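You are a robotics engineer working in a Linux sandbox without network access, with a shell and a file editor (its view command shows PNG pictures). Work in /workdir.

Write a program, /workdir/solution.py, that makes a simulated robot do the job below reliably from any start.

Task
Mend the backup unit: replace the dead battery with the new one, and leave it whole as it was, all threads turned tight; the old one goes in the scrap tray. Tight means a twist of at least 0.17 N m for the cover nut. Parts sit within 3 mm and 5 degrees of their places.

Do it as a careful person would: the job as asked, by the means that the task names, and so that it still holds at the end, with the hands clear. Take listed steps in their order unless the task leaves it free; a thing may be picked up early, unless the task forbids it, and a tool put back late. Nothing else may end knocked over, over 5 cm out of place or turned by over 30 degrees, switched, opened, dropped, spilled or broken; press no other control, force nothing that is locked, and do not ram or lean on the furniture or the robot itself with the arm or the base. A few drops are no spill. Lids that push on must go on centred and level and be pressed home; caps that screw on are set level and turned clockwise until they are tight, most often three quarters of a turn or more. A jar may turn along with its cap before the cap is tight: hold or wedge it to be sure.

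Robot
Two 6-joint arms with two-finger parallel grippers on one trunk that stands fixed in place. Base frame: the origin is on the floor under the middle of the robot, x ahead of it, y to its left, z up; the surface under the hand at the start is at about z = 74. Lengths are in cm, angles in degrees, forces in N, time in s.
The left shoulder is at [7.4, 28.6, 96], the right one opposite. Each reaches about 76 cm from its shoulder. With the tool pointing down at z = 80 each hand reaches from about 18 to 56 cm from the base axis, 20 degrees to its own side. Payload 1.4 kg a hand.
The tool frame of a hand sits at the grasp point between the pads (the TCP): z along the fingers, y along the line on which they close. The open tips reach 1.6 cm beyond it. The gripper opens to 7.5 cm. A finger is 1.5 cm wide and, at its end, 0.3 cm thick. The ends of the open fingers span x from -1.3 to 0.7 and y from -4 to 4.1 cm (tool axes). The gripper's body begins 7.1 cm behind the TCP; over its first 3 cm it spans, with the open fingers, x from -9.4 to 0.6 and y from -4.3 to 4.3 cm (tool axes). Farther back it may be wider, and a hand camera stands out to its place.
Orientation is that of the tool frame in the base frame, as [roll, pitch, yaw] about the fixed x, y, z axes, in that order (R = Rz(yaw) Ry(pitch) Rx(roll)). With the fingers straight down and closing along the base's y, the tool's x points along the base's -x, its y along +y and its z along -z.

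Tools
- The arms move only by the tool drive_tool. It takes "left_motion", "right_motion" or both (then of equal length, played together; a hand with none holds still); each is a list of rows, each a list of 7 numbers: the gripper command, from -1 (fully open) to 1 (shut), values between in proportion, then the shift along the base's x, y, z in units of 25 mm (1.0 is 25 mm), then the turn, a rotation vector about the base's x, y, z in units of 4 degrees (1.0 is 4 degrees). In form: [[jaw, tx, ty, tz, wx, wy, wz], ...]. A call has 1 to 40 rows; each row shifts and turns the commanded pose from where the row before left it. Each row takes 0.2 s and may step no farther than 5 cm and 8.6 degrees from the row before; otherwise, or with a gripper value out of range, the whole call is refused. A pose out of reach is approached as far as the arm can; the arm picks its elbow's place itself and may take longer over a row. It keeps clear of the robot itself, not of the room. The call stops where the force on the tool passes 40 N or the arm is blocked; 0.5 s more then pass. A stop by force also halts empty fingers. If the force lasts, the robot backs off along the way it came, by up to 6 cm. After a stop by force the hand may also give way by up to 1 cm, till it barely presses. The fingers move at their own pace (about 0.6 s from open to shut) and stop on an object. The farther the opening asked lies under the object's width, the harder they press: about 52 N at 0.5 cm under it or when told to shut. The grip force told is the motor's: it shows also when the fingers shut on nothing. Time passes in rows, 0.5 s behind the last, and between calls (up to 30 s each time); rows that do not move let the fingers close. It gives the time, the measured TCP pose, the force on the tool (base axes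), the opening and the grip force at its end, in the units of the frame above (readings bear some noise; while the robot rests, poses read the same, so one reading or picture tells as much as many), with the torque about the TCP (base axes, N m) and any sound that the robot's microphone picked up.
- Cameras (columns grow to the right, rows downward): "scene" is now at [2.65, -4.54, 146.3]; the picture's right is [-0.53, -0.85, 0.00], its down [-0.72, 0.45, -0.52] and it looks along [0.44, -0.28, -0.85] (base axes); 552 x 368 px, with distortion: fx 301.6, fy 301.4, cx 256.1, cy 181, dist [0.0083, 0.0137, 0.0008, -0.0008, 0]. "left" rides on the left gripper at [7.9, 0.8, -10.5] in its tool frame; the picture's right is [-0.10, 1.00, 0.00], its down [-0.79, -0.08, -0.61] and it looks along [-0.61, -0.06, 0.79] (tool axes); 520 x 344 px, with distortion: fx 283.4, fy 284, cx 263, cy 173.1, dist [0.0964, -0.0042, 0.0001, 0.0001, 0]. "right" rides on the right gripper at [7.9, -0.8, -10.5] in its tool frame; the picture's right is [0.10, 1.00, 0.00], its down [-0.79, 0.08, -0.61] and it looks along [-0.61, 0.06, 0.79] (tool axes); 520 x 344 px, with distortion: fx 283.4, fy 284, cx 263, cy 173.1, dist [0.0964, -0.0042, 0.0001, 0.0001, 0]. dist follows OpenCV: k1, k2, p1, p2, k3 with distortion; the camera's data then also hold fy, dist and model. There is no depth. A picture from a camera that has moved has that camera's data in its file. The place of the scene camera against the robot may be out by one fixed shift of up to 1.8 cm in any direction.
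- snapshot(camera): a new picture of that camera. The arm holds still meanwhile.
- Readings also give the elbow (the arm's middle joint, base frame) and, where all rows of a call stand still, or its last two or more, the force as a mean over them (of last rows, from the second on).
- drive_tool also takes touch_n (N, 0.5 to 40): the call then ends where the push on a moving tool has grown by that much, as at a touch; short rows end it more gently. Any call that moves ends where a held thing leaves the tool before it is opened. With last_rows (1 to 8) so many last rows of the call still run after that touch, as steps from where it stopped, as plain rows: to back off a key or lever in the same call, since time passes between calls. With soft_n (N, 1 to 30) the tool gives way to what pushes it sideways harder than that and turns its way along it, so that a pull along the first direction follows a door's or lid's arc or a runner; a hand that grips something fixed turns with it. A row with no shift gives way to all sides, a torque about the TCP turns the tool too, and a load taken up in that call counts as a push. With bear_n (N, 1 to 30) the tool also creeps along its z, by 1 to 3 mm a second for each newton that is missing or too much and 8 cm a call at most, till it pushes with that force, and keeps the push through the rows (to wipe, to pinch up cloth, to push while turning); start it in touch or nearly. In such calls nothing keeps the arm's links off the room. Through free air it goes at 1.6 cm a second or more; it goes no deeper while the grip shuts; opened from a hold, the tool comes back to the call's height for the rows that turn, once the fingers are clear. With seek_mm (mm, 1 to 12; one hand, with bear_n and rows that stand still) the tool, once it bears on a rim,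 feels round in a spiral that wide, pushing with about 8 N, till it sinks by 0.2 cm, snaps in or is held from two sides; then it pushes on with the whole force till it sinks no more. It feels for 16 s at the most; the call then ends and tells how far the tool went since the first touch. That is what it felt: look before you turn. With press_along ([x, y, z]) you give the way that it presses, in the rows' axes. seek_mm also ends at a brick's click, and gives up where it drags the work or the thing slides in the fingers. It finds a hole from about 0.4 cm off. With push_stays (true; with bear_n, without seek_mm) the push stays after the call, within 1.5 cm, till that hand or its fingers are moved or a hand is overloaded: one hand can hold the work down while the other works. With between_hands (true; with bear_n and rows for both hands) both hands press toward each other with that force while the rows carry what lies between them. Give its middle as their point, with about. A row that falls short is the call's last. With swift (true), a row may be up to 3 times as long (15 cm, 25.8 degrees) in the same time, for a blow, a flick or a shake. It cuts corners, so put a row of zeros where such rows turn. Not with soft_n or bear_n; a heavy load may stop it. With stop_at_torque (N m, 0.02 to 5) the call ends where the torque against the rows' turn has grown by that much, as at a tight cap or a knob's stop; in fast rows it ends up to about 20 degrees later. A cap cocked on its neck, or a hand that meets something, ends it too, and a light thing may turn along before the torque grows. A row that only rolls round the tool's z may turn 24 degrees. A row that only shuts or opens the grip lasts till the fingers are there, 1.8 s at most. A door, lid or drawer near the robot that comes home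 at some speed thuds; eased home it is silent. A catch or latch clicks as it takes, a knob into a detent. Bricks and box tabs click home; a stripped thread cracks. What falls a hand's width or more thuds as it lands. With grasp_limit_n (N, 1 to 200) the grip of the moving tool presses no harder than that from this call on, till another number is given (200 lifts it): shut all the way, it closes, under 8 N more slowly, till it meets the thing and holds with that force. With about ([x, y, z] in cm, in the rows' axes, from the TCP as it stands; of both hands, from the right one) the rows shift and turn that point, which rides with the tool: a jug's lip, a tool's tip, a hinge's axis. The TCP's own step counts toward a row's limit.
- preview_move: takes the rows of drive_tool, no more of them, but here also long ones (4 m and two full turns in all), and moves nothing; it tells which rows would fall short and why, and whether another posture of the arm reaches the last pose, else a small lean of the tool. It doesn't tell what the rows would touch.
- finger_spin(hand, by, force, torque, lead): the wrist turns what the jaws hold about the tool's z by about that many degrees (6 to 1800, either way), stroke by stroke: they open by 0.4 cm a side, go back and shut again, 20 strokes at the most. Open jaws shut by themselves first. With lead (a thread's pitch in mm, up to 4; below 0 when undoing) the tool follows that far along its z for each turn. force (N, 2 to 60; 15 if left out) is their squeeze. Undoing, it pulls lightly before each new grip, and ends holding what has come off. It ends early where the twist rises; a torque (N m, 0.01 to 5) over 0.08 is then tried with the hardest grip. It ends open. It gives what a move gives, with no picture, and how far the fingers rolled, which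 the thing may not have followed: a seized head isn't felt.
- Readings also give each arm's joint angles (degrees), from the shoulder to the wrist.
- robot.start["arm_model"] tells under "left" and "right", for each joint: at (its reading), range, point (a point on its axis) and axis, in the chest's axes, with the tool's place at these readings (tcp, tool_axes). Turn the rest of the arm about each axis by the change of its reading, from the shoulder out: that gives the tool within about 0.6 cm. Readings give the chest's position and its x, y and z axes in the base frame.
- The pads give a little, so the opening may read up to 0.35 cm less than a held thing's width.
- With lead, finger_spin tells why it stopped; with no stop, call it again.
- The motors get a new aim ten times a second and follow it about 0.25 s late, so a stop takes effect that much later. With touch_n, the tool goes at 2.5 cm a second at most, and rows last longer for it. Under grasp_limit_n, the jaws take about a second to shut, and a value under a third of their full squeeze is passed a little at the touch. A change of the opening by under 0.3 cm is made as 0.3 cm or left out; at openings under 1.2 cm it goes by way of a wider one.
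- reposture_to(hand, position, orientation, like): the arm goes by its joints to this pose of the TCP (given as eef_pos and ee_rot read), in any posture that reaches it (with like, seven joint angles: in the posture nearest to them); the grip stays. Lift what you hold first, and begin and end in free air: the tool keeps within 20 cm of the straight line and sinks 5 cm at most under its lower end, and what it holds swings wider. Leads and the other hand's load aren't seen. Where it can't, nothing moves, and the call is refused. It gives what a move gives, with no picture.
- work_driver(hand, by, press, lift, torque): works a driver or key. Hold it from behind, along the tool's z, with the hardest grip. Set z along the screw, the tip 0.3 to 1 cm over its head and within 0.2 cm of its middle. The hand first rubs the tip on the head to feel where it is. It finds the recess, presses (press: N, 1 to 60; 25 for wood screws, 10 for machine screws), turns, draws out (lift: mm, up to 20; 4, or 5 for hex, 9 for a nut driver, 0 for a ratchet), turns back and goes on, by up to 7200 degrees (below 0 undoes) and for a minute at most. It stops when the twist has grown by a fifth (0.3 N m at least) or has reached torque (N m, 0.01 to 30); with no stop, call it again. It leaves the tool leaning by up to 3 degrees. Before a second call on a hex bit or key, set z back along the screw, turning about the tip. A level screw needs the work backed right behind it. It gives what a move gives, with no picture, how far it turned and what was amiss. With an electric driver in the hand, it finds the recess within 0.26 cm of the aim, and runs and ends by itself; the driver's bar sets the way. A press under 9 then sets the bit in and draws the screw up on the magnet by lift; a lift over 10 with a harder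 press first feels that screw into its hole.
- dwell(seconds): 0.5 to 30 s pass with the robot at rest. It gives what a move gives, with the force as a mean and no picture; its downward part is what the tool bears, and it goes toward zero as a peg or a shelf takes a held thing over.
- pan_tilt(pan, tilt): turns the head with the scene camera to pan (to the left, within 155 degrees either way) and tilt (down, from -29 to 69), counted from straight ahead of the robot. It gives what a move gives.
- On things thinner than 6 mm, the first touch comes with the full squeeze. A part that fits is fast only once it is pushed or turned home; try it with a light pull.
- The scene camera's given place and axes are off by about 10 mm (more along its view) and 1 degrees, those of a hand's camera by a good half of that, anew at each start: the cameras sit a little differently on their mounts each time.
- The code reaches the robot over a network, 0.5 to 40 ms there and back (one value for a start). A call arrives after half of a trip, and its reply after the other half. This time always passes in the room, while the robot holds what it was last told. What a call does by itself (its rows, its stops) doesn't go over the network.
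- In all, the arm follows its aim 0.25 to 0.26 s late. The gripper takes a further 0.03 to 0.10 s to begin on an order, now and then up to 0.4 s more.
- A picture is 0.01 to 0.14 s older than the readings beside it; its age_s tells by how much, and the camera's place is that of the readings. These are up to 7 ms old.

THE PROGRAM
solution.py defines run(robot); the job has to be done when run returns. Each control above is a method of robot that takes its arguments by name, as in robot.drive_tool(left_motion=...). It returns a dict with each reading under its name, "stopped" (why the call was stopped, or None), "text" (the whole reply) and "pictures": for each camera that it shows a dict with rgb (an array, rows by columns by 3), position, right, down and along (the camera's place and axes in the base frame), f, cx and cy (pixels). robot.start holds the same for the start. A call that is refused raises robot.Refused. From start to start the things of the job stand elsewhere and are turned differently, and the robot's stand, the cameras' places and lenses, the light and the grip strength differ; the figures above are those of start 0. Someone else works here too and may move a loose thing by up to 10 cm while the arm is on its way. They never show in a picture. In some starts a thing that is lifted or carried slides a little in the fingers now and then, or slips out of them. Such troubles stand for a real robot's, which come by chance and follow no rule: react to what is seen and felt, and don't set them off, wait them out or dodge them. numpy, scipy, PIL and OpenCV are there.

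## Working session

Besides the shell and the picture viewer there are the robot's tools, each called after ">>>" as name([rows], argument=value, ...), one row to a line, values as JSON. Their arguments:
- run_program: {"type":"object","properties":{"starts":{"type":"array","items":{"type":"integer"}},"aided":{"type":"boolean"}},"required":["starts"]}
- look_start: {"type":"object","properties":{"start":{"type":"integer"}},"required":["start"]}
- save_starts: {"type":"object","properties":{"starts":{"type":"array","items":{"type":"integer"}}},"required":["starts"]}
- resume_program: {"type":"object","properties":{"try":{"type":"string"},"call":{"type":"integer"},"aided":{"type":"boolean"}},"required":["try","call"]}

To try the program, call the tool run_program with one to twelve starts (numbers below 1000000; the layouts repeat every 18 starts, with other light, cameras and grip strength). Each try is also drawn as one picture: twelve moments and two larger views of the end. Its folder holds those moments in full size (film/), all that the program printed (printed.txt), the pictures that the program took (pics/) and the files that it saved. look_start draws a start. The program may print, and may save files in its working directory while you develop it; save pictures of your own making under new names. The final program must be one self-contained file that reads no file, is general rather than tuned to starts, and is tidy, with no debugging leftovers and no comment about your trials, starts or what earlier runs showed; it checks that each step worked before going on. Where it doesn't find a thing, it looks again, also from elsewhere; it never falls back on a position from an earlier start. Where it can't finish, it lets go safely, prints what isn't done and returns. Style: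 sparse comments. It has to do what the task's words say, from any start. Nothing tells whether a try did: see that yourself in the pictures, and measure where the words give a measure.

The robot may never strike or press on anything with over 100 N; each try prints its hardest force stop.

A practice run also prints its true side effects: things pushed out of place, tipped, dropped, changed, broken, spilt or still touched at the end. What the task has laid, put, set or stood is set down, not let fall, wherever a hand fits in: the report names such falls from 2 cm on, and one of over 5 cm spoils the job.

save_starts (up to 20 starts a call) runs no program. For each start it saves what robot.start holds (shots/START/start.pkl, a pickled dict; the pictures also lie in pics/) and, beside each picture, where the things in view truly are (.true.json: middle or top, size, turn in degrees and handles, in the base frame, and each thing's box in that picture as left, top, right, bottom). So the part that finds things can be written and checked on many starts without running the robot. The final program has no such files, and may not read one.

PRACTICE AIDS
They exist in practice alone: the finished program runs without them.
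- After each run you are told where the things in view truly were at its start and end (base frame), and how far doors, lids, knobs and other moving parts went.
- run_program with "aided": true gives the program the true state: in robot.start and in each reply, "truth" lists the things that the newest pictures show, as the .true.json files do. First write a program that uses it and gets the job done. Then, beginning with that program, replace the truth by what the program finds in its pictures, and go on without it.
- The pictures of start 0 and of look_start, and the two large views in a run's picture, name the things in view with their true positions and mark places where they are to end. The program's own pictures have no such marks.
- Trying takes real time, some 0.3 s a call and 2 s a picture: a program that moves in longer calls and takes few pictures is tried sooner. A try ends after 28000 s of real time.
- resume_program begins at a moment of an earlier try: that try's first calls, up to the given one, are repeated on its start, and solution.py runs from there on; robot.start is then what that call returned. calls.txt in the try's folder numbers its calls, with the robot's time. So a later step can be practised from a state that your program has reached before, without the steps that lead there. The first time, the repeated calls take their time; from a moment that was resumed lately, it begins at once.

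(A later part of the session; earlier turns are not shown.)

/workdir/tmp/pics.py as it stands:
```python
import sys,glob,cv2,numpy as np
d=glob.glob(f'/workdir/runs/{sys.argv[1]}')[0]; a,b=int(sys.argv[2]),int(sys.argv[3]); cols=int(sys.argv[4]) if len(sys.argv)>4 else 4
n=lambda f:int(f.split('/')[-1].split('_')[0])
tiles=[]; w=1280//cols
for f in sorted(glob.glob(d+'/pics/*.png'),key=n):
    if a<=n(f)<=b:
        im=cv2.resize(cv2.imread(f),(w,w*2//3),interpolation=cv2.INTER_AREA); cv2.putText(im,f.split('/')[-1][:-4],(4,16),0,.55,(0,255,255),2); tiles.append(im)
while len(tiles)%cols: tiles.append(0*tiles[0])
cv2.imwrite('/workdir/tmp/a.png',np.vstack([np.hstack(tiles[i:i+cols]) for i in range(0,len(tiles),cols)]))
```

```bash
cd /workdir && python tmp/pics.py 077_start422 52 89 4; ls runs/077_start422/film; sed -n '/^class Link/,/^class Terrain/p' solution.py | head -260
```

```text
00_0s.png
01_35s.png
02_90s.png
03_127s.png
04_191s.png
05_266s.png
06_409s.png
07_563s.png
08_695s.png
09_821s.png
10_1013s.png
11_1156s.png
class Link:
    """The robot and its latest readings."""

    def __init__(self, robot):
        self.robot, self.readings, self.knocks = robot, dict(robot.start), 0

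    def call(self, name, **arguments):
        try:
            reply = getattr(self.robot, name)(**arguments)
        except self.robot.Refused as refusal:
            raise Trouble(f'{name} was refused ({refusal})') from refusal
        self.readings.update(reply)
        knocked = 'passed its limit' in (reply.get('stopped') or '')
        self.knocks = self.knocks + 1 if knocked else max(self.knocks - 0.1, 0)
        if knocked and self.knocks > 6:
            raise Stuck('an arm keeps meeting something')
        return reply


class Arm:
    """A soft arm. Joint angles and poses are calibrated ones; commands allow for friction and load."""

    def __init__(self, link, name):
        self.link, self.name, self.side = link, name, 1 if name == 'left' else -1
        self.offset, self.play, self.base = np.zeros(6), np.zeros(6), np.eye(4)
        self.mount, self.mount_fit, self.jaw = None, -1.0, -1.0
        self.load, self.hold, self.weight = None, None, 0.0
        self.lag = np.r_[np.zeros(6), FRICTION]  # the error of the commanded pose, and the joints' friction
        self.doubt = np.diag(0.07 * self.lag) ** 2
        self._read()
        self._rebase()

    def _rebase(self, doubt=0.25):
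        """Rows only tell changes to the robot's command; takes it to be the measured pose now."""
        self.aim, self.aim_q, self.heading = fk(self.side, self.raw), self.raw, np.zeros(6)
        self.lag[:6] = self.doubt[:6] = self.doubt[:, :6] = 0
        self.doubt[:6, :6] = np.diag(doubt * np.repeat([1, 1.6], 3)) ** 2

    def restart(self):
        self._rebase()
        self.link.call('reposture_to', hand=self.name, position=self.reading('eef_pos').tolist(),
                       orientation=self.reading('ee_rot').tolist(), like=self.reading('joint angles').tolist())
        self._read()

    def reading(self, key):
        return np.array(self.link.readings[f'{self.name}_{key}'])

    def _read(self):
        q, scale = np.delete(self.reading('joint angles'), 2), np.repeat([200, 33], 3)
        T = pose(Rotation.from_euler('xyz', self.reading('ee_rot'), degrees=True).as_matrix(), self.reading('eef_pos'))
        J = scale[:, None] * jacobian(self.side, q)
        self.raw = q + np.linalg.solve(J.T @ J + 1100 * np.eye(6), J.T @ (scale * gap(fk(self.side, q), T)))

    def fk(self, q):
        return self.base @ fk(self.side, q)

    def ik(self, T):
        return ik(self.side, inv(self.base) @ T)

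    def room(self, T):
        return slack(self.ik(T) - self.offset)

    @property
    def q(self):
        return self.raw + self.offset + self.play

    @property
    def T(self):
        return self.fk(self.q)

    @property
    def width(self):
        return float(self.reading('width'))

    def _send(self, aims, **options):
        rows = []
        for T in aims:
            for U in between(self.aim, T, *((14, 25.5) if options.get('swift') else (4.9, 8.5))):
                row = (gap(self.aim, U) / ROW_UNITS).round(2)
                rows.append([self.jaw, *row.tolist()])
                self.aim = shifted(self.aim, row * ROW_UNITS)
        for i in range(0, len(rows), 40):
            reply = self.link.call('drive_tool', **{self.name + '_motion': rows[i:i + 40]}, **options)
            self._read()
            if reply['stopped']:
                self._rebase(0.25 if 'torque' in reply['stopped'] else 2)
                return False
        return True

    def _rubbing(self, q):
        """The way and the share in which each joint's friction acts; the shoulder's grows with the reach."""
        reach = norm((apply(fk(self.side, q), -WRIST_TO_TCP) - shoulder(self.side))[:2])
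        return self.heading * [1, 0.1 + reach / 44, 1, 1, 1, 1]

    def follow(self, path, free=True, push=0.0, pull=(0, 0), opening=None, **options):
        """Goes through joint angles; if met, pushes down and pulls along so hard. Free moves teach the lag."""
        start = at = turned_at = self.q
        aims = []
        if opening is not None:
            self.jaw, aims = float(np.clip(1 - opening / 3.75, -1, 1)), [self.aim]
        for q in path:
            go = np.abs(q - at) > 0.06
            turned_at = np.where(go & (np.sign(q - at) != self.heading), at, turned_at)
            self.heading, at = np.where(go, np.sign(q - at), self.heading), np.where(go, q, at)
            trailing = self.heading * PLAY + self._rubbing(q) * self.lag[6:]
            self.aim_q = np.where(go, q - self.offset + trailing, self.aim_q)
            J = jacobian(self.side, q)[:3]
            lead = self.aim_q + self.offset - q + np.r_[pull, self.weight - push] @ np.degrees(J) / STIFFNESS
            command = q - self.offset + lead / max(1, norm(J @ lead) / MOST_LEAD)
            aims.append(shifted(fk(self.side, np.clip(command, *LIMITS.T)), self.lag[:6]))
        arrived = self._send(aims, **options)
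        self.play = np.clip(turned_at - self.raw - self.offset, -PLAY, PLAY)
        if arrived and free and not push:
            miss = gap(self.T, self.fk(at))
            if norm(miss[:3]) > 3.5 or norm(miss[3:]) > 7:
                self.restart()
                return False
            self._learn((at != start) & ((self.q - turned_at) * self.heading > np.where(turned_at == start, 0.02, 2.5)))
        return arrived

    def _learn(self, moved):
        """A Kalman step on the lag, from the joints that have come to rest behind their command."""
        self.doubt += np.diag(np.r_[np.repeat([0.013, 0.06], 3), 0.01 * FRICTION]) ** 2
        if moved.any():
            spread, rubbing = np.linalg.pinv(jacobian(self.side, self.raw), 1e-3), self._rubbing(self.raw)
            H = np.c_[spread, np.diag(rubbing)][moved]
            miss = (self.aim_q - self.raw - rubbing * self.lag[6:])[moved]
            S = H @ self.doubt @ H.T + np.diag(0.12 * (0.3 + FRICTION[moved])) ** 2 + 0.003 * H[:, :3] @ H[:, :3].T
            K = self.doubt @ H.T @ np.linalg.inv(S * max(1, miss @ np.linalg.solve(S, miss) / 12))
            self.lag, self.doubt = self.lag + K @ miss, self.doubt - K @ H @ self.doubt
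            self.aim_q = self.aim_q - spread @ K[:6] @ miss

    def line(self, T, step=2.5, **options):
        end, d = self.ik(T), gap(self.T, T)
        if slack(end - self.offset) < -4:
            raise Trouble(f'the {self.name} arm does not reach')
        shares = eased(max(norm(d[:3]), np.abs(end - self.q).max() / 3) / step)
        return self.follow(self.ik(shifted(self.T, shares[:, None] * d)), **options)

    def nudge(self, T, point=(0, 0, 0), tolerance=(0.05, 0.05, 0.1, 0.6, 0.6, 0.4), **options):
        """A fine step towards T with those joints that are worth unsticking."""
        J = jacobian(self.side, self.q, point) / np.array(tolerance)[:, None]
        miss = gap(self.T @ pose(p=point), T @ pose(p=point)) / tolerance

        def step(use):
            dq = np.linalg.lstsq(J * use, miss, rcond=None)[0]
            return dq * (np.abs(dq) > 0.07)

        def cost(dq):
            scatter = (dq != 0) * np.where(np.sign(dq) == self.heading, 0.05, 0.12) * (0.4 + FRICTION)
            return ((J @ dq - miss) ** 2).sum() + ((J * scatter) ** 2).sum()

        return self.follow([self.q + min(map(step, itertools.product((0, 1), repeat=6)), key=cost)], **options)

    def settle(self, T, within):
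        for _ in range(4):
            miss = norm(gap(self.T, T)[:3])
            if miss > 0.5:
                self.line(T, step=1)
            elif miss > within:
                self.nudge(T)

    def pulls(self, T, height):
        """Pulls lightly at what is gripped at the pose T; tells whether it comes up."""
        self.line(raised(T, height), step=0.4, push=-1.5)
        return self.T[2, 3] > T[2, 3] + 0.45 * height

    def relax(self):
        """Brings the command to where the arm is, so that it stays there when it lets go."""
        self.heading, self.aim_q = np.zeros(6), self.raw
        self.follow([self.q], free=False)

    def grip(self, opening, **options):
        self.follow([], free=False, opening=opening, **options)

    def points(self):
        """Points on the hand and on what it holds, in tool axes."""
        points = hand_with_fingers(self.width)
        return np.vstack([points, apply(inv(self.hold.T), self.load.points)]) if self.load else points

    def links(self):
        """Convex sets of points round the upper arm, the forearm and the hand."""
        cube = np.transpose(combos(*[(-5.5, 5.5)] * 3))
        joints = shoulder(self.side), self.reading('elbow'), apply(self.T, [-4.4, 0, -24])
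        return [np.vstack([a + cube, b + cube]) for a, b in zip(joints, joints[1:])] + [apply(self.T, self.points())]

    def _snapshot(self):
        return View(self.link.call('snapshot', camera=self.name)['pictures'][self.name])

    def find_mount(self):
        """Measures how the camera sits on the hand."""
        self.grip(5.5)
        view = self._snapshot()
        match = view.fit_fingers(self.width, inv(view.camera) @ fk(self.side, self.raw))
        if match.fit > self.mount_fit:
            self.mount, self.mount_fit = match.T, match.fit

    def look(self):
        view = self._snapshot()
        view.camera = self.T @ inv(self.mount)
        view.hide_fingers(self.width, self.mount)
        return view


# ---------------------------------------------------------------- planning

HOVER = 4.0
BERTH, NARROW_BERTH = 1.5, 0.5
DRAG_OPENING = 4.5
SIGHT = np.linspace((6.5, 0, -14), (0, 0, 1.5), 10, False)  # from the hovering hand's camera to what it will grip


class Leg:
    """One carry: which arm takes the thing how, and where it puts it."""

    def __init__(self, arm, grip, start, target, final, cost):
        self.arm, self.grip, self.start, self.target = arm, grip, start, target @ grip.tipped
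        self.final, self.cost = final, cost

    def claim(self, thing):
        """Points that the hand and the thing take up at either end."""
        points = np.vstack([apply(self.grip.T, hand_with_fingers(self.grip.opening)), thing.points])
        return np.vstack([apply(self.start, points), apply(self.target, points)])


class Terrain:
```

View /workdir/tmp/a.png

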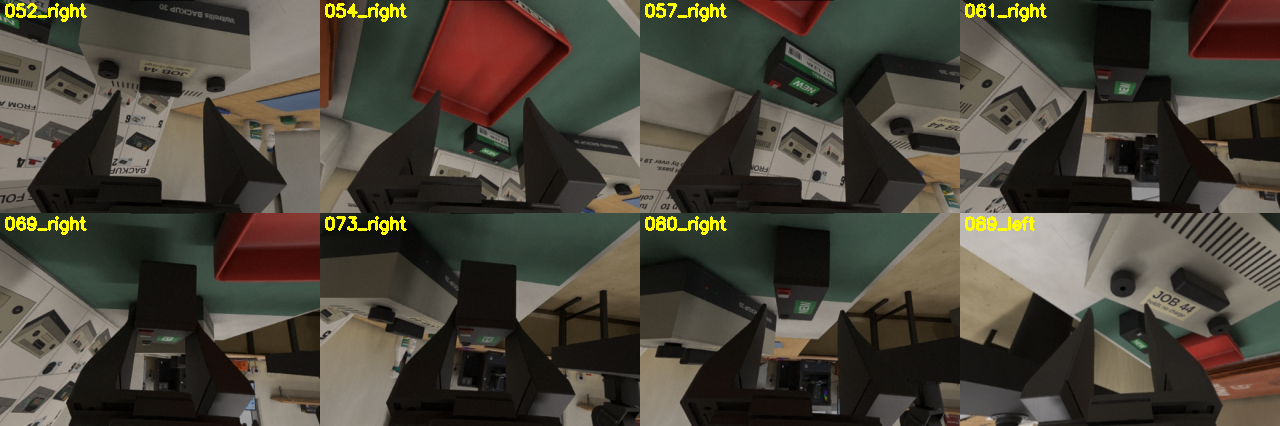

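```bash
cd /workdir && cat > solution.py <<'E'
def run(robot):
    print(robot.start.get('stopped')); print(robot.start['text'][:1500])
E
grep -n reposture runs/077_start*/calls.txt | awk -F: '$2>13' ; sed -n 255,330p runs/077_start422/calls.txt | sed 's/ s drive_tool//' | tr '\n' ';'
```

```text
runs/077_start422/calls.txt:67:67 128.0 s reposture_to
255 454.6;256 456.1;257 458.8;258 460.4;259 461.9;260 463.3;261 463.3 s snapshot;262 467.6;263 467.6 s snapshot;264 469.7;265 471.6;266 472.3;267 473.2;268 475.1;269 475.1 s snapshot;270 476.9;271 480.7;272 480.7 s snapshot;273 482.8;274 483.5;275 484.4;276 487.2;277 487.2 s snapshot;278 491.1;279 491.1 s snapshot;280 493.5;281 495.2;282 496.0;283 496.9;284 498.8;285 498.8 s snapshot;286 500.1;287 503.2;288 503.2 s snapshot;289 505.5;290 506.2;291 506.9;292 507.6;293 509.1;294 511.4;295 511.4 s snapshot;296 514.9;297 514.9 s snapshot;298 517.2;299 518.9;300 519.6;301 520.5;302 522.5;303 522.5 s snapshot;304 523.6;305 526.6;306 526.6 s snapshot;307 528.6;308 529.7;309 531.9;310 531.9 s snapshot;311 536.7;312 536.7 s snapshot;313 538.9;314 540.6;315 541.3;316 542.2;317 544.1;318 544.1 s snapshot;319 546.6;320 550.7;321 550.7 s snapshot;322 552.9;323 554.4;324 557.1;325 557.1 s snapshot;326 561.4;327 561.4 s snapshot;328 563.0 s pan_tilt;329 563.0 s snapshot;330 564.9;
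```

>>> resume_program(try="077_start422", call=66)

```text
start 422: the program ran to its end; ended at 127 s after 0 calls; force stops 1, the hardest at 40 N; side effects: none; picture: runs/078_start422/film.png
truly, at the start (base frame, cm): backup unit case middle [53.0, 13.8, 78.9], turned -66.0 degrees; new battery middle [59.2, -5.5, 76.8], turned -91.0 degrees; backup unit cover middle [53.0, 13.8, 81.5], turned -66.0 degrees; cover nut middle [47.3, 19.1, 83.6], turned -66.0 degrees; cover nut middle [53.1, 5.9, 83.6], turned -66.0 degrees; scrap tray top [44.8, -17.2, 74.4], turned -86.0 degrees; scrap tray middle [44.8, -17.2, 75.7], turned -86.0 degrees
truly, at the end (base frame, cm): backup unit case middle [53.0, 13.8, 78.9], turned -66.0 degrees; new battery middle [39.5, 1.1, 76.8], turned -90.0 degrees; backup unit cover middle [53.0, 13.8, 81.5], turned -66.0 degrees; cover nut middle [47.3, 19.1, 83.6], turned -66.0 degrees; cover nut middle [53.1, 5.9, 83.6], turned -66.0 degrees; scrap tray top [44.6, -17.3, 74.4], turned -85.0 degrees; folded orange t-shirt middle [50.7, -47.7, 76.9], turned -89.0 degrees; folded orange t-shirt middle [52.5, -48.4, 74.9], turned -91.0 degrees
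None
clock: 127.2
left_eef_pos: [20.72, 50.55, 105.24]
left_ee_rot: [-178.4, 14.1, -123.1]
left_contact_force: [-0.1, 0.0, -1.4]
left_torque: [0.0, 0.0, -0.05]
left_width: 4.49
left_grip_force: 0.0
left_joint angles: [-55.4, -5.4, 0.0, 92.3, 79.0, 88.8, 1.4]
left_elbow: [5.7, 29.61, 122.27]
right_eef_pos: [21.61, -53.39, 105.38]
right_ee_rot: [-171.5, 23.5, 126.2]
right_contact_force: [0.8, 0.3, -1.9]
right_torque: [-0.04, -0.03, 0.08]
right_width: 6.49
right_grip_force: 0.1
right_joint angles: [-51.0, -7.8, 0.0, 95.7, 69.0, 99.6, 2.5]
right_elbow: [5.0, -28.8, 122.22]
right joints allow a turn about the tool's z of: [120.0, -130.0]
chest position: [-0.03, 0.01, 95.99]
chest axes: [[1.0, 0.0, 0.0], [0.0, 1.0, 0.0], [0.0, 0.0, 1.0]]
head pan, tilt: [-7.0, 55.0]
stops so far: 1, the hardest at 40 N
```

>>> resume_program(try="077_start422", call=47)

```text
start 422: the program ran to its end; ended at 90 s after 0 calls; force stops 0; side effects: none; picture: runs/079_start422/film.png
truly, at the start (base frame, cm): backup unit case middle [53.0, 13.8, 78.9], turned -66.0 degrees; new battery middle [59.2, -5.5, 76.8], turned -91.0 degrees; backup unit cover middle [53.0, 13.8, 81.5], turned -66.0 degrees; cover nut middle [47.3, 19.1, 83.6], turned -66.0 degrees; cover nut middle [53.1, 5.9, 83.6], turned -66.0 degrees; scrap tray top [44.8, -17.2, 74.4], turned -86.0 degrees; scrap tray middle [44.8, -17.2, 75.7], turned -86.0 degrees
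truly, at the end (base frame, cm): backup unit case middle [53.0, 13.8, 78.9], turned -66.0 degrees; new battery middle [59.2, -5.5, 76.8], turned -91.0 degrees; backup unit cover middle [53.0, 13.8, 81.5], turned -66.0 degrees; cover nut middle [47.3, 19.1, 83.6], turned -66.0 degrees; cover nut middle [53.1, 5.9, 83.6], turned -66.0 degrees; scrap tray top [44.8, -17.2, 74.4], turned -86.0 degrees; scrap tray middle [44.8, -17.2, 75.7], turned -86.0 degrees; backup unit leaflet middle [79.8, 9.9, 87.3], turned -86.0 degrees; folded orange t-shirt middle [50.7, -47.7, 76.9], turned -89.0 degrees; folded orange t-shirt middle [52.5, -48.4, 74.9], turned -91.0 degrees
None
clock: 89.5
left_eef_pos: [20.71, 50.53, 105.19]
left_ee_rot: [-178.4, 14.0, -123.1]
left_contact_force: [0.7, 0.1, -2.8]
left_mean force: [0.78, 0.05, -1.81]
left_torque: [0.09, -0.01, 0.09]
left_width: 7.5
left_grip_force: 0.2
left_joint angles: [-55.4, -5.4, 0.0, 92.4, 78.9, 88.8, 1.4]
left_elbow: [5.71, 29.6, 122.28]
right_eef_pos: [53.41, -7.99, 87.48]
right_ee_rot: [-179.4, 23.3, -153.3]
right_contact_force: [-3.3, -1.5, 0.5]
right_mean force: [-2.29, -1.82, -0.08]
right_torque: [0.05, -0.05, 0.07]
right_width: 6.51
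right_grip_force: 0.1
right_joint angles: [25.0, 48.2, 0.0, 60.7, 47.7, 89.9, -1.5]
right_elbow: [25.62, -20.79, 113.59]
right joints allow a turn about the tool's z of: [120.0, -120.0]
chest position: [-0.03, 0.01, 95.99]
chest axes: [[1.0, 0.0, 0.0], [0.0, 1.0, 0.0], [0.0, 0.0, 1.0]]
head pan, tilt: [-7.0, 55.0]
```

View /workdir/runs/077_start422/film/02_90s.png

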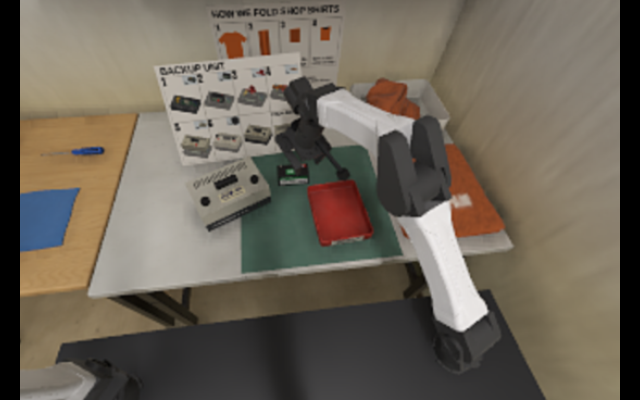

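>>> resume_program(try="077_start422", call=51)

```text
start 422: the program ran to its end; ended at 96 s after 0 calls; force stops 0; side effects: none; picture: runs/080_start422/film.png
truly, at the start (base frame, cm): backup unit case middle [53.0, 13.8, 78.9], turned -66.0 degrees; new battery middle [59.2, -5.5, 76.8], turned -91.0 degrees; backup unit cover middle [53.0, 13.8, 81.5], turned -66.0 degrees; cover nut middle [47.3, 19.1, 83.6], turned -66.0 degrees; cover nut middle [53.1, 5.9, 83.6], turned -66.0 degrees; scrap tray top [44.8, -17.2, 74.4], turned -86.0 degrees; scrap tray middle [44.8, -17.2, 75.7], turned -86.0 degrees
truly, at the end (base frame, cm): backup unit case middle [53.0, 13.8, 78.9], turned -66.0 degrees; new battery middle [59.2, -5.5, 76.8], turned -91.0 degrees; backup unit cover middle [53.0, 13.8, 81.5], turned -66.0 degrees; cover nut middle [47.3, 19.1, 83.6], turned -66.0 degrees; cover nut middle [53.1, 5.9, 83.6], turned -66.0 degrees; scrap tray top [44.8, -17.2, 74.4], turned -86.0 degrees; scrap tray middle [44.8, -17.2, 75.7], turned -86.0 degrees; backup unit leaflet middle [79.8, 9.9, 87.3], turned -86.0 degrees; folded orange t-shirt middle [50.7, -47.7, 76.9], turned -89.0 degrees; folded orange t-shirt middle [52.5, -48.4, 74.9], turned -91.0 degrees; orange t-shirt middle [82.7, -43.4, 78.8], its own corners (two of the hem, then the upper outer ends) [[73.3, -44.2, 74.8], [83.7, -41.4, 74.6], [74.7, -56.3, 75.6], [75.8, -37.4, 74.5]], the middle of its top edge [93.8, -46.6, 74.8], 12% lying open; washing basket middle [83.5, -45.6, 78.2], turned -90.0 degrees
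None
clock: 96.0
left_eef_pos: [20.71, 50.54, 105.22]
left_ee_rot: [-178.4, 14.1, -123.1]
left_contact_force: [0.7, 0.1, -2.6]
left_torque: [0.08, 0.0, 0.01]
left_width: 7.5
left_grip_force: 0.0
left_joint angles: [-55.5, -5.4, 0.0, 92.3, 78.9, 88.7, 1.4]
left_elbow: [5.7, 29.61, 122.27]
right_eef_pos: [58.97, -7.45, 76.73]
right_ee_rot: [179.6, 39.1, -93.9]
right_contact_force: [8.8, 2.4, -1.0]
right_torque: [0.0, 0.05, 0.03]
right_width: 6.51
right_grip_force: 0.1
right_joint angles: [16.4, 77.2, 0.0, 31.8, 55.7, 53.6, -64.7]
right_elbow: [32.6, -22.2, 101.92]
right joints allow a turn about the tool's z of: [10.0, -50.0]
chest position: [-0.03, 0.01, 95.99]
chest axes: [[1.0, 0.0, 0.0], [0.0, 1.0, 0.0], [0.0, 0.0, 1.0]]
head pan, tilt: [-7.0, 55.0]
```

```bash
cd /workdir && sed -n '/^class Terrain/,/^def plan_drag/p' tmp/final_077.py; grep -n "def hand_with_fingers" -B32 -A16 tmp/final_077.py; sed -n '/^def heights/,/^def bare_ground/p' tmp/final_077.py
```

```text
class Terrain:
    """What a hand that moves one thing has to keep clear of, and where the thing may be put."""

    def __init__(self, bare, clutter, placed, claims=(), berth=BERTH):
        built = heights(placed)
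        layer = np.maximum(built, clutter)
        self.wider, self.wide = grown(layer, 3) + 1.5, grown(layer, berth) + 0.6 * berth
        self.tight = grown(np.where(layer > 0, layer, -0.7), 0.5)
        self.bare = bare & (built == 0)
        self.ceiling = np.full(layer.shape, 50, 'f4')
        for P in claims:
            np.minimum.at(self.ceiling, cells(P), P[:, 2] - TABLE)
        self.ceiling = -grown(-self.ceiling, 2.5)

    def crowding(self, T, opening, graze=np.inf):
        """The cost of the things near each tool pose T; graze is that of fingers that might touch them."""
        clear, fingers = clearance(self.wide, T, HAND), clearance(self.tight, T, finger_points(opening + 1))
        cost = np.where(clear > 0, 1 / (np.abs(clear) + 0.9), np.inf) + np.where(fingers < 0.1, graze, 0)
        free = cost < np.inf
        cost[free] += 2 * (clearance(self.wider, T[free], HAND) < 0)
        if graze == np.inf:
            cost[free] += 5 * (clearance(self.tight, T[free], SIGHT) < 0)
        return cost

    def effort(self, arm, T, opening, lift, graze=np.inf):
        """The cost of each tool pose T; infinite where it or the lift from it is out of reach or blocked."""
        room = np.minimum(arm.room(T), arm.room(raised(T, lift)))
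        cost = np.where(room > 3, 25 / np.maximum(room, 3), np.inf)
        cost[room > 3] += self.crowding(T[room > 3], opening, graze)
        return cost

    def ease(self, arms, grips, places):
        """How well the best of the grips can be had on a thing at each of the places; it goes on below zero."""
        best = np.full(len(places), -200.0)
        for arm, grip in itertools.product(arms, grips):
            T = places @ grip.T
            room = np.minimum(arm.room(T), arm.room(raised(T, HOVER))).clip(None, 20) - grip.cost
            k = np.flatnonzero(room > best)
            k = k[self.crowding(T[k], grip.opening) < np.inf]
            best[k] = room[k]
        return best

    def margin(self, thing, places):
        """How far the thing keeps within the bare table at each of the places."""
        return depth_in(self.bare)[cells(apply(places.astype('f4'), thing.points))].min(-1)

    def spots(self, thing):
        """Poses in which the thing can lie on bare table, and their costs."""
        corners = apply(thing.rest, thing.shape.blocks().reshape(-1, 3))
        low, high = corners.min(0), corners.max(0)
        x, y = combos(*(np.linspace(a, b, int((b - a) / 2) + 2) for a, b in zip(low[:2], high[:2])))
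        margin = depth_in(self.bare & (self.ceiling > high[2] + 1))
        i, j = 3 * np.array(np.nonzero(margin[:156:3, ::3] > 1.8))
        k, yaw = combos(np.arange(len(i)), np.arange(0, 360, 15))
        T = standing(XS[i[k]], YS[j[k]], yaw)
        least = margin[cells(apply(T.astype('f4'), np.c_[x, y, 0 * x]))].min(1)
        return T[least > 1.8] @ thing.rest, 6 / least[least > 1.8].clip(0, 6)


def tray_margin(T):
    """How far a battery with the pose T in the tray keeps from its walls."""
    return ([7.2, 9.2] - np.abs(apply(T, DEAD.blocks()[0])[..., :2])).min((-1, -2))


def tray_spots(tray):
    T = standing(*combos(np.arange(-4, 4.1), np.arange(-6, 6.1), np.arange(0, 360, 10)), 0.4)
    T = T[tray_margin(T) > 1.6]
    return tray @ T, 6 / tray_margin(T)


def plan_route(arms, terrain, thing, goals, goal_costs, seated=None, relay=True, held=None):
    """The cheapest carries that bring the thing to one of the goals, by way of the table if need be.

    A goal in the unit comes with the terrain `seated`. With held = (arm, grip) the thing is in that hand."""
    def efforts(ways, places, within=None):
        ground, *limits = (within, thing.lift, 0) if within else (terrain, HOVER)
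        return np.array([ground.effort(arm, places @ (g.tipped @ g.T), g.opening, *limits) for arm, g in ways])

    def grip_costs(ways):
        return np.array([grip.cost for _, grip in ways])

    ways = [(arm, grip) for arm in arms for grip in thing.grips if not grip.skew and not grip.roll]
    if held:
        first, first_cost = [held], np.zeros((1, 1))
    else:
        first = ways if thing.inside else list(itertools.product(arms, thing.upper_grips()))
        limits = (thing.lift, 8 * thing.astray) if thing.inside or thing.astray else (HOVER,)
        cost = np.array([g.cost + terrain.effort(arm, thing.T[None] @ g.T, g.opening, *limits)[0] for arm, g in first])
        first, first_cost = list(itertools.compress(first, cost < np.inf)), cost[cost < np.inf, None]
    if not first or not len(goals):
        return []
    cost = first_cost + efforts(first, goals, seated) + goal_costs
    if not relay:  # what is put aside should not lie at arm's length
        cost += [(norm(goals[:, :2, 3] - shoulder(arm.side)[:2]) - 55).clip(0) / 4 for arm, _ in first]
    cost[[bool(seated and (grip.skew or grip.roll)) for _, grip in first]] = np.inf
    i, goal = np.unravel_index(cost.argmin(), cost.shape)
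    best, least = [Leg(*first[i], thing.T, goals[goal], True, cost[i, goal])], cost[i, goal]
    if relay and least > 7:
        spots, spot_costs = terrain.spots(thing)
        if len(spots):
            table, first_table = efforts(ways, spots), efforts(first, spots)
            ends, onward, stages = goals, efforts(ways, goals, seated) + goal_costs, []
            for _ in range(2):
                total = table + (onward.min(1) + grip_costs(ways) + 3)[:, None]
                stages.insert(0, (total.argmin(0), onward.argmin(1), ends))
                value = total.min(0) + spot_costs
                cost = first_cost + first_table + value
                i, spot = np.unravel_index(cost.argmin(), cost.shape)
                if cost[i, spot] < least:
                    least = cost[i, spot]
                    best = [Leg(*first[i], thing.T, spots[spot], False, least)]
                    for way_at, end_of, places in stages:
                        way = way_at[spot]
                        spot = end_of[way]
                        best.append(Leg(*ways[way], best[-1].target, places[spot], places is goals, least))
                ends, onward = spots, table + value
    return best if least < np.inf else []


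def dragged(point, move):
    """How a battery moves, in its own frame, when that point on it is dragged along."""
    T, lever = np.eye(4), np.array([-point[1], point[0]])
    for _ in range(8):
        step = np.linalg.solve(np.eye(2) + np.outer(lever, lever) / 24, (move @ T[:3, :3])[:2] / 8)
        T = T @ standing(*step, np.degrees(step @ lever / 24), 0)
    return T


@functools.cache
def possible_drags():
    """In a battery's frame: tool poses with the upper pad on its top, the moves and their outcomes."""
    turn, lean, roll = combos(np.arange(0, 360, 10), (55, 60), (-90, 90))
    R = down(turn, lean) @ rz(roll)
    across = DRAG_OPENING * R[:, :, 1] * np.sign(R[:, 2:, 1])
    moves = [length * rz(way)[:, 0] for way in range(0, 360, 20) for length in (3.6, 7)]
    moves = np.array([move for move in moves if abs(move[1]) < 3.7])  # more might tip it over
    found = []
    for point in itertools.product((-3.6, 3.6), (-0.8, 0.8), [5.2]):
        lower_tip = point - across + np.reshape([-1, 0, 1], (3, 1, 1)) * R[:, :, 0]
        clear = (np.abs(lower_tip[..., :2]) - [4.85, 2.15]).max(-1).min(0) > 0.7
        starts = pose(R, point - across / 2 - 1.6 * R[:, :, 2])
        found.append((starts[clear], moves, [dragged(point, move) for move in moves]))
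    return found


def drags(arm, terrain, battery, place, slid):
    """The drags that the arm can give a battery at that place: cost, arm, start, end and outcome."""
    for starts, moves, outcomes in possible_drags():
        starts, outcomes = place @ starts, place @ outcomes
        costs = terrain.effort(arm, starts, DRAG_OPENING, HOVER) / 4
        k = np.argsort(costs)[:min(12, np.isfinite(costs).sum())]
        if len(k):
            ends = pose(p=moves @ place[:3, :3].T)[:, None] @ starts[k]
            costs = costs[k] + terrain.effort(arm, ends, DRAG_OPENING, HOVER) / 4
            costs += 1.5 * unit(moves)[:, :1] ** 4  # lengthwise it slides less easily
            for way in slid:
                costs += 5 * (unit(moves) @ (way @ place[:3, :3])).clip(0)[:, None] ** 4
            for cost, end, outcome, margin in zip(costs, ends, outcomes, terrain.margin(battery, outcomes)):
                if cost.min() < np.inf and margin > 0.7:
                    yield 1 + cost.min(), arm, starts[k[cost.argmin()]], end[cost.argmin()], outcome


def plan_drag(arms, terrain, battery, slid):
818-    mat, bench, wood = (plain & (norm(tint - t) < spread) for t, spread in SURFACE_TINTS)
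819-    bench &= colour[..., 1] > -0.35
820-    # Paper looks like the bench: keep only wide stretches, and keep off the rim of what lies behind them.
821-    bench, wood = (~closed(~(closed(m, 1.1) | known), 3.4) for m in (bench, wood))
822-    bare = closed(mat | bench | wood | known, 2.1)
823-    labels = cv2.connectedComponents(bare.astype('u1'))[1]
824-    bare &= np.isin(labels, labels[known])
825-    if (bare & ~known).sum() * CELL ** 2 < 500:
826-        raise Trouble('the bench is not seen')
827-    grid = np.stack(np.meshgrid(XS, YS, indexing='ij'), -1)
828-    behind = np.any([bare[cells(grid * k)] for k in np.arange(0.3, 0.95, 0.02)], 0)
829-    clutter = behind & shown & ~bare
830-    clutter |= bench & ~known & (depth_in(depth_in(clutter) < 3) < 6.5)
831-    return bare & ~clutter, np.minimum(1.4 * depth_in(clutter), 27)
832-
833-
834-def hand_points():
835-    """Points on the outside of the gripper's body, the camera and the wrist, in tool axes."""
836-    body = np.transpose(combos(np.linspace(-9.4, 0.6, 6), np.linspace(-4.3, 4.3, 5), (-7.1, -10)))
837-    camera = [(x, y, z) for x, z in ((6.3, -10), (7.9, -10), (9.7, -11.2), (10.3, -12.6)) for y in (-2.2, 0, 2.2)]
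838-    bracket = np.transpose(combos((2, 4), (-1.5, 1.5), (-12,)))
839-    angle, z = combos(np.radians(range(0, 360, 45)), (-14, -18, -22, -26))
840-    return np.vstack([body, camera, bracket, np.c_[4.5 * np.cos(angle) - 4.4, 4.5 * np.sin(angle), z]])
841-
842-
843-def finger_points(width):
844-    profile = finger(1, width)
845-    back = np.array([(-3, 1.3, -1.6), (-5, 2, -3.2), (-3, 2.5, -4.8), (-6.5, 2.5, -4.5), (-7.5, 0.5, -4.8)])
846-    points = np.vstack([*np.linspace(profile[:6], profile[1:7], 3, False), back + [0, width / 2, 0]])
847-    return np.vstack([points, points * [1, -1, 1]])
848-
849-
850:def hand_with_fingers(width):
851-    return np.vstack([HAND, finger_points(width)])
852-
853-
854-def clearance(layer, T, points):
855-    """Least height of the points, carried by each pose T, over the layer."""
856-    P = apply(T.astype('f4'), points)
857-    return (P[..., 2] - TABLE - layer[cells(P)]).min(-1)
858-
859-
860-HAND = hand_points()
861-
862-
863-# ---------------------------------------------------------------- the arms
864-
865-FRICTION = np.array([0.23, 0.88, 0.58, 0.5, 0.45, 0.32])  # how far a motor trails its command
866-PLAY = np.array([0.16, 0.07, 0.03, 0.07, 0.08, 0.08])  # how far a link trails its motor
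def heights(placed):
    layer = np.zeros((len(XS), len(YS)), 'f4')
    for corners in sorted((b for shape, T in placed for b in apply(T, shape.blocks())), key=lambda b: b[:, 2].max()):
        paint(layer, corners, corners[:, 2].max() - TABLE)
    return layer


def closed(mask, radius):
    return depth_in(depth_in(~mask) <= radius) > radius


def bare_ground(view, case, placed):
```

>>> resume_program(try="077_start422", call=60)

```text
start 422: the program ran to its end; ended at 111 s after 0 calls; force stops 1, the hardest at 40 N; side effects: ups battery is still touched; picture: runs/081_start422/film.png
truly, at the start (base frame, cm): backup unit case middle [53.0, 13.8, 78.9], turned -66.0 degrees; new battery middle [59.2, -5.5, 76.8], turned -91.0 degrees; backup unit cover middle [53.0, 13.8, 81.5], turned -66.0 degrees; cover nut middle [47.3, 19.1, 83.6], turned -66.0 degrees; cover nut middle [53.1, 5.9, 83.6], turned -66.0 degrees; scrap tray top [44.8, -17.2, 74.4], turned -86.0 degrees; scrap tray middle [44.8, -17.2, 75.7], turned -86.0 degrees
truly, at the end (base frame, cm): backup unit case middle [53.0, 13.8, 78.9], turned -66.0 degrees; new battery middle [39.8, 1.6, 76.9], turned -89.0 degrees; backup unit cover middle [53.0, 13.8, 81.5], turned -66.0 degrees; cover nut middle [47.3, 19.1, 83.6], turned -66.0 degrees; cover nut middle [53.1, 5.9, 83.6], turned -66.0 degrees; scrap tray middle [44.6, -17.3, 75.7], turned -85.0 degrees; backup unit leaflet middle [79.8, 9.9, 87.3], turned -86.0 degrees
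None
clock: 110.6
left_eef_pos: [20.71, 50.55, 105.24]
left_ee_rot: [-178.4, 14.1, -123.1]
left_contact_force: [0.0, 0.1, -1.3]
left_torque: [0.0, 0.01, -0.05]
left_width: 7.5
left_grip_force: 0.0
left_joint angles: [-55.4, -5.4, 0.0, 92.3, 79.0, 88.8, 1.4]
left_elbow: [5.7, 29.61, 122.27]
right_eef_pos: [39.52, 0.01, 79.09]
right_ee_rot: [-177.8, 40.3, -90.7]
right_contact_force: [-3.2, -2.5, 3.7]
right_torque: [0.15, 0.16, 0.0]
right_width: 4.28
right_grip_force: 59.2
right_joint angles: [34.6, 35.2, 0.0, 109.2, 7.7, 59.6, -46.2]
right_elbow: [20.2, -20.2, 117.62]
right joints allow a turn about the tool's z of: [170.0, -70.0]
chest position: [-0.03, 0.01, 95.99]
chest axes: [[1.0, 0.0, 0.0], [0.0, 1.0, 0.0], [0.0, 0.0, 1.0]]
head pan, tilt: [-7.0, 55.0]
stops so far: 1, the hardest at 40 N
```

>>> resume_program(try="077_start422", call=56)

```text
start 422: the program ran to its end; ended at 102 s after 0 calls; force stops 1, the hardest at 40 N; side effects: ups battery is still touched; picture: runs/082_start422/film.png
truly, at the start (base frame, cm): backup unit case middle [53.0, 13.8, 78.9], turned -66.0 degrees; new battery middle [59.2, -5.5, 76.8], turned -91.0 degrees; backup unit cover middle [53.0, 13.8, 81.5], turned -66.0 degrees; cover nut middle [47.3, 19.1, 83.6], turned -66.0 degrees; cover nut middle [53.1, 5.9, 83.6], turned -66.0 degrees; scrap tray top [44.8, -17.2, 74.4], turned -86.0 degrees; scrap tray middle [44.8, -17.2, 75.7], turned -86.0 degrees
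truly, at the end (base frame, cm): backup unit case middle [53.0, 13.8, 78.9], turned -66.0 degrees; new battery middle [56.3, -6.9, 77.1], turned -92.0 degrees; backup unit cover middle [53.0, 13.8, 81.5], turned -66.0 degrees; cover nut middle [47.3, 19.1, 83.6], turned -66.0 degrees; cover nut middle [53.1, 5.9, 83.6], turned -66.0 degrees; scrap tray top [44.6, -17.3, 74.4], turned -85.0 degrees; scrap tray middle [44.6, -17.3, 75.7], turned -85.0 degrees; backup unit leaflet middle [79.8, 9.9, 87.3], turned -86.0 degrees; folded orange t-shirt middle [50.7, -47.7, 76.9], turned -89.0 degrees; folded orange t-shirt middle [52.5, -48.4, 74.9], turned -91.0 degrees; orange t-shirt middle [82.7, -43.4, 78.8], its own corners (two of the hem, then the upper outer ends) [[73.3, -44.2, 74.8], [83.7, -41.4, 74.6], [74.7, -56.3, 75.6], [75.8, -37.4, 74.5]], the middle of its top edge [93.8, -46.6, 74.8], 12% lying open
stopped in row 1 (right hand): the force on the tool passed its limit at 40 N (the readings are from after the stop); the commanded pose is now the measured one
clock: 102.2
left_eef_pos: [20.71, 50.56, 105.24]
left_ee_rot: [-178.4, 14.1, -123.1]
left_contact_force: [0.0, 0.1, -1.1]
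left_torque: [0.0, 0.01, -0.06]
left_width: 7.5
left_grip_force: 0.0
left_joint angles: [-55.4, -5.4, 0.0, 92.3, 79.0, 88.8, 1.4]
left_elbow: [5.7, 29.61, 122.27]
right_eef_pos: [56.96, -9.04, 78.57]
right_ee_rot: [173.3, 35.2, -98.1]
right_contact_force: [-5.1, -0.8, -2.5]
right_torque: [-0.03, 0.04, -0.01]
right_width: 4.28
right_grip_force: 59.2
right_joint angles: [15.9, 77.2, 0.0, 26.3, 67.6, 55.3, -65.3]
right_elbow: [32.7, -22.4, 101.82]
right joints allow a turn about the tool's z of: [0.0, -50.0]
chest position: [-0.03, 0.01, 95.99]
chest axes: [[1.0, 0.0, 0.0], [0.0, 1.0, 0.0], [0.0, 0.0, 1.0]]
head pan, tilt: [-7.0, 55.0]
stops so far: 1, the hardest at 40 N
stopped in row 1 (right hand): the force on the tool passed its limit at 40 N (the readings are from after the stop); the commanded pose is now the measured one
```

>>> resume_program(try="077_start422", call=54)

```text
start 422: the program ran to its end; ended at 101 s after 0 calls; force stops 0; side effects: ups battery is still touched; picture: runs/083_start422/film.png
truly, at the start (base frame, cm): backup unit case middle [53.0, 13.8, 78.9], turned -66.0 degrees; new battery middle [59.2, -5.5, 76.8], turned -91.0 degrees; backup unit cover middle [53.0, 13.8, 81.5], turned -66.0 degrees; cover nut middle [47.3, 19.1, 83.6], turned -66.0 degrees; cover nut middle [53.1, 5.9, 83.6], turned -66.0 degrees; scrap tray top [44.8, -17.2, 74.4], turned -86.0 degrees; scrap tray middle [44.8, -17.2, 75.7], turned -86.0 degrees
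truly, at the end (base frame, cm): backup unit case middle [53.0, 13.8, 78.9], turned -66.0 degrees; new battery middle [57.7, -6.1, 79.6], turned -91.0 degrees; backup unit cover middle [53.0, 13.8, 81.5], turned -66.0 degrees; cover nut middle [47.3, 19.1, 83.6], turned -66.0 degrees; cover nut middle [53.1, 5.9, 83.6], turned -66.0 degrees; scrap tray top [44.8, -17.2, 74.4], turned -86.0 degrees; scrap tray middle [44.8, -17.2, 75.7], turned -86.0 degrees; backup unit leaflet middle [79.8, 9.9, 87.3], turned -86.0 degrees; folded orange t-shirt middle [50.7, -47.7, 76.9], turned -89.0 degrees; folded orange t-shirt middle [52.5, -48.4, 74.9], turned -91.0 degrees; orange t-shirt middle [82.7, -43.4, 78.8], its own corners (two of the hem, then the upper outer ends) [[73.3, -44.2, 74.8], [83.7, -41.4, 74.6], [74.7, -56.3, 75.6], [75.8, -37.4, 74.5]], the middle of its top edge [93.8, -46.6, 74.8], 12% lying open
None
clock: 101.0
left_eef_pos: [20.71, 50.54, 105.24]
left_ee_rot: [-178.4, 14.1, -123.1]
left_contact_force: [0.7, 0.2, -2.5]
left_torque: [0.08, -0.01, 0.01]
left_width: 7.5
left_grip_force: 0.0
left_joint angles: [-55.5, -5.4, 0.0, 92.3, 79.0, 88.7, 1.4]
left_elbow: [5.7, 29.61, 122.27]
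right_eef_pos: [59.87, -7.87, 83.42]
right_ee_rot: [-176.5, 39.6, -91.6]
right_contact_force: [-16.1, -3.1, -4.6]
right_torque: [-0.16, -0.16, -0.01]
right_width: 4.28
right_grip_force: 59.2
right_joint angles: [15.9, 73.9, 0.0, 23.7, 64.5, 53.9, -65.3]
right_elbow: [32.3, -22.5, 103.32]
right joints allow a turn about the tool's z of: [0.0, -50.0]
chest position: [-0.02, 0.01, 95.99]
chest axes: [[1.0, 0.0, -0.0001], [0.0, 1.0, 0.0], [0.0001, 0.0, 1.0]]
head pan, tilt: [-7.0, 55.0]
```

```bash
cd /workdir && cp tmp/final_077.py solution.py && md5sum solution.py
```

```text
87e010dfc5fba7746f36cb710dcfe585  solution.py
```

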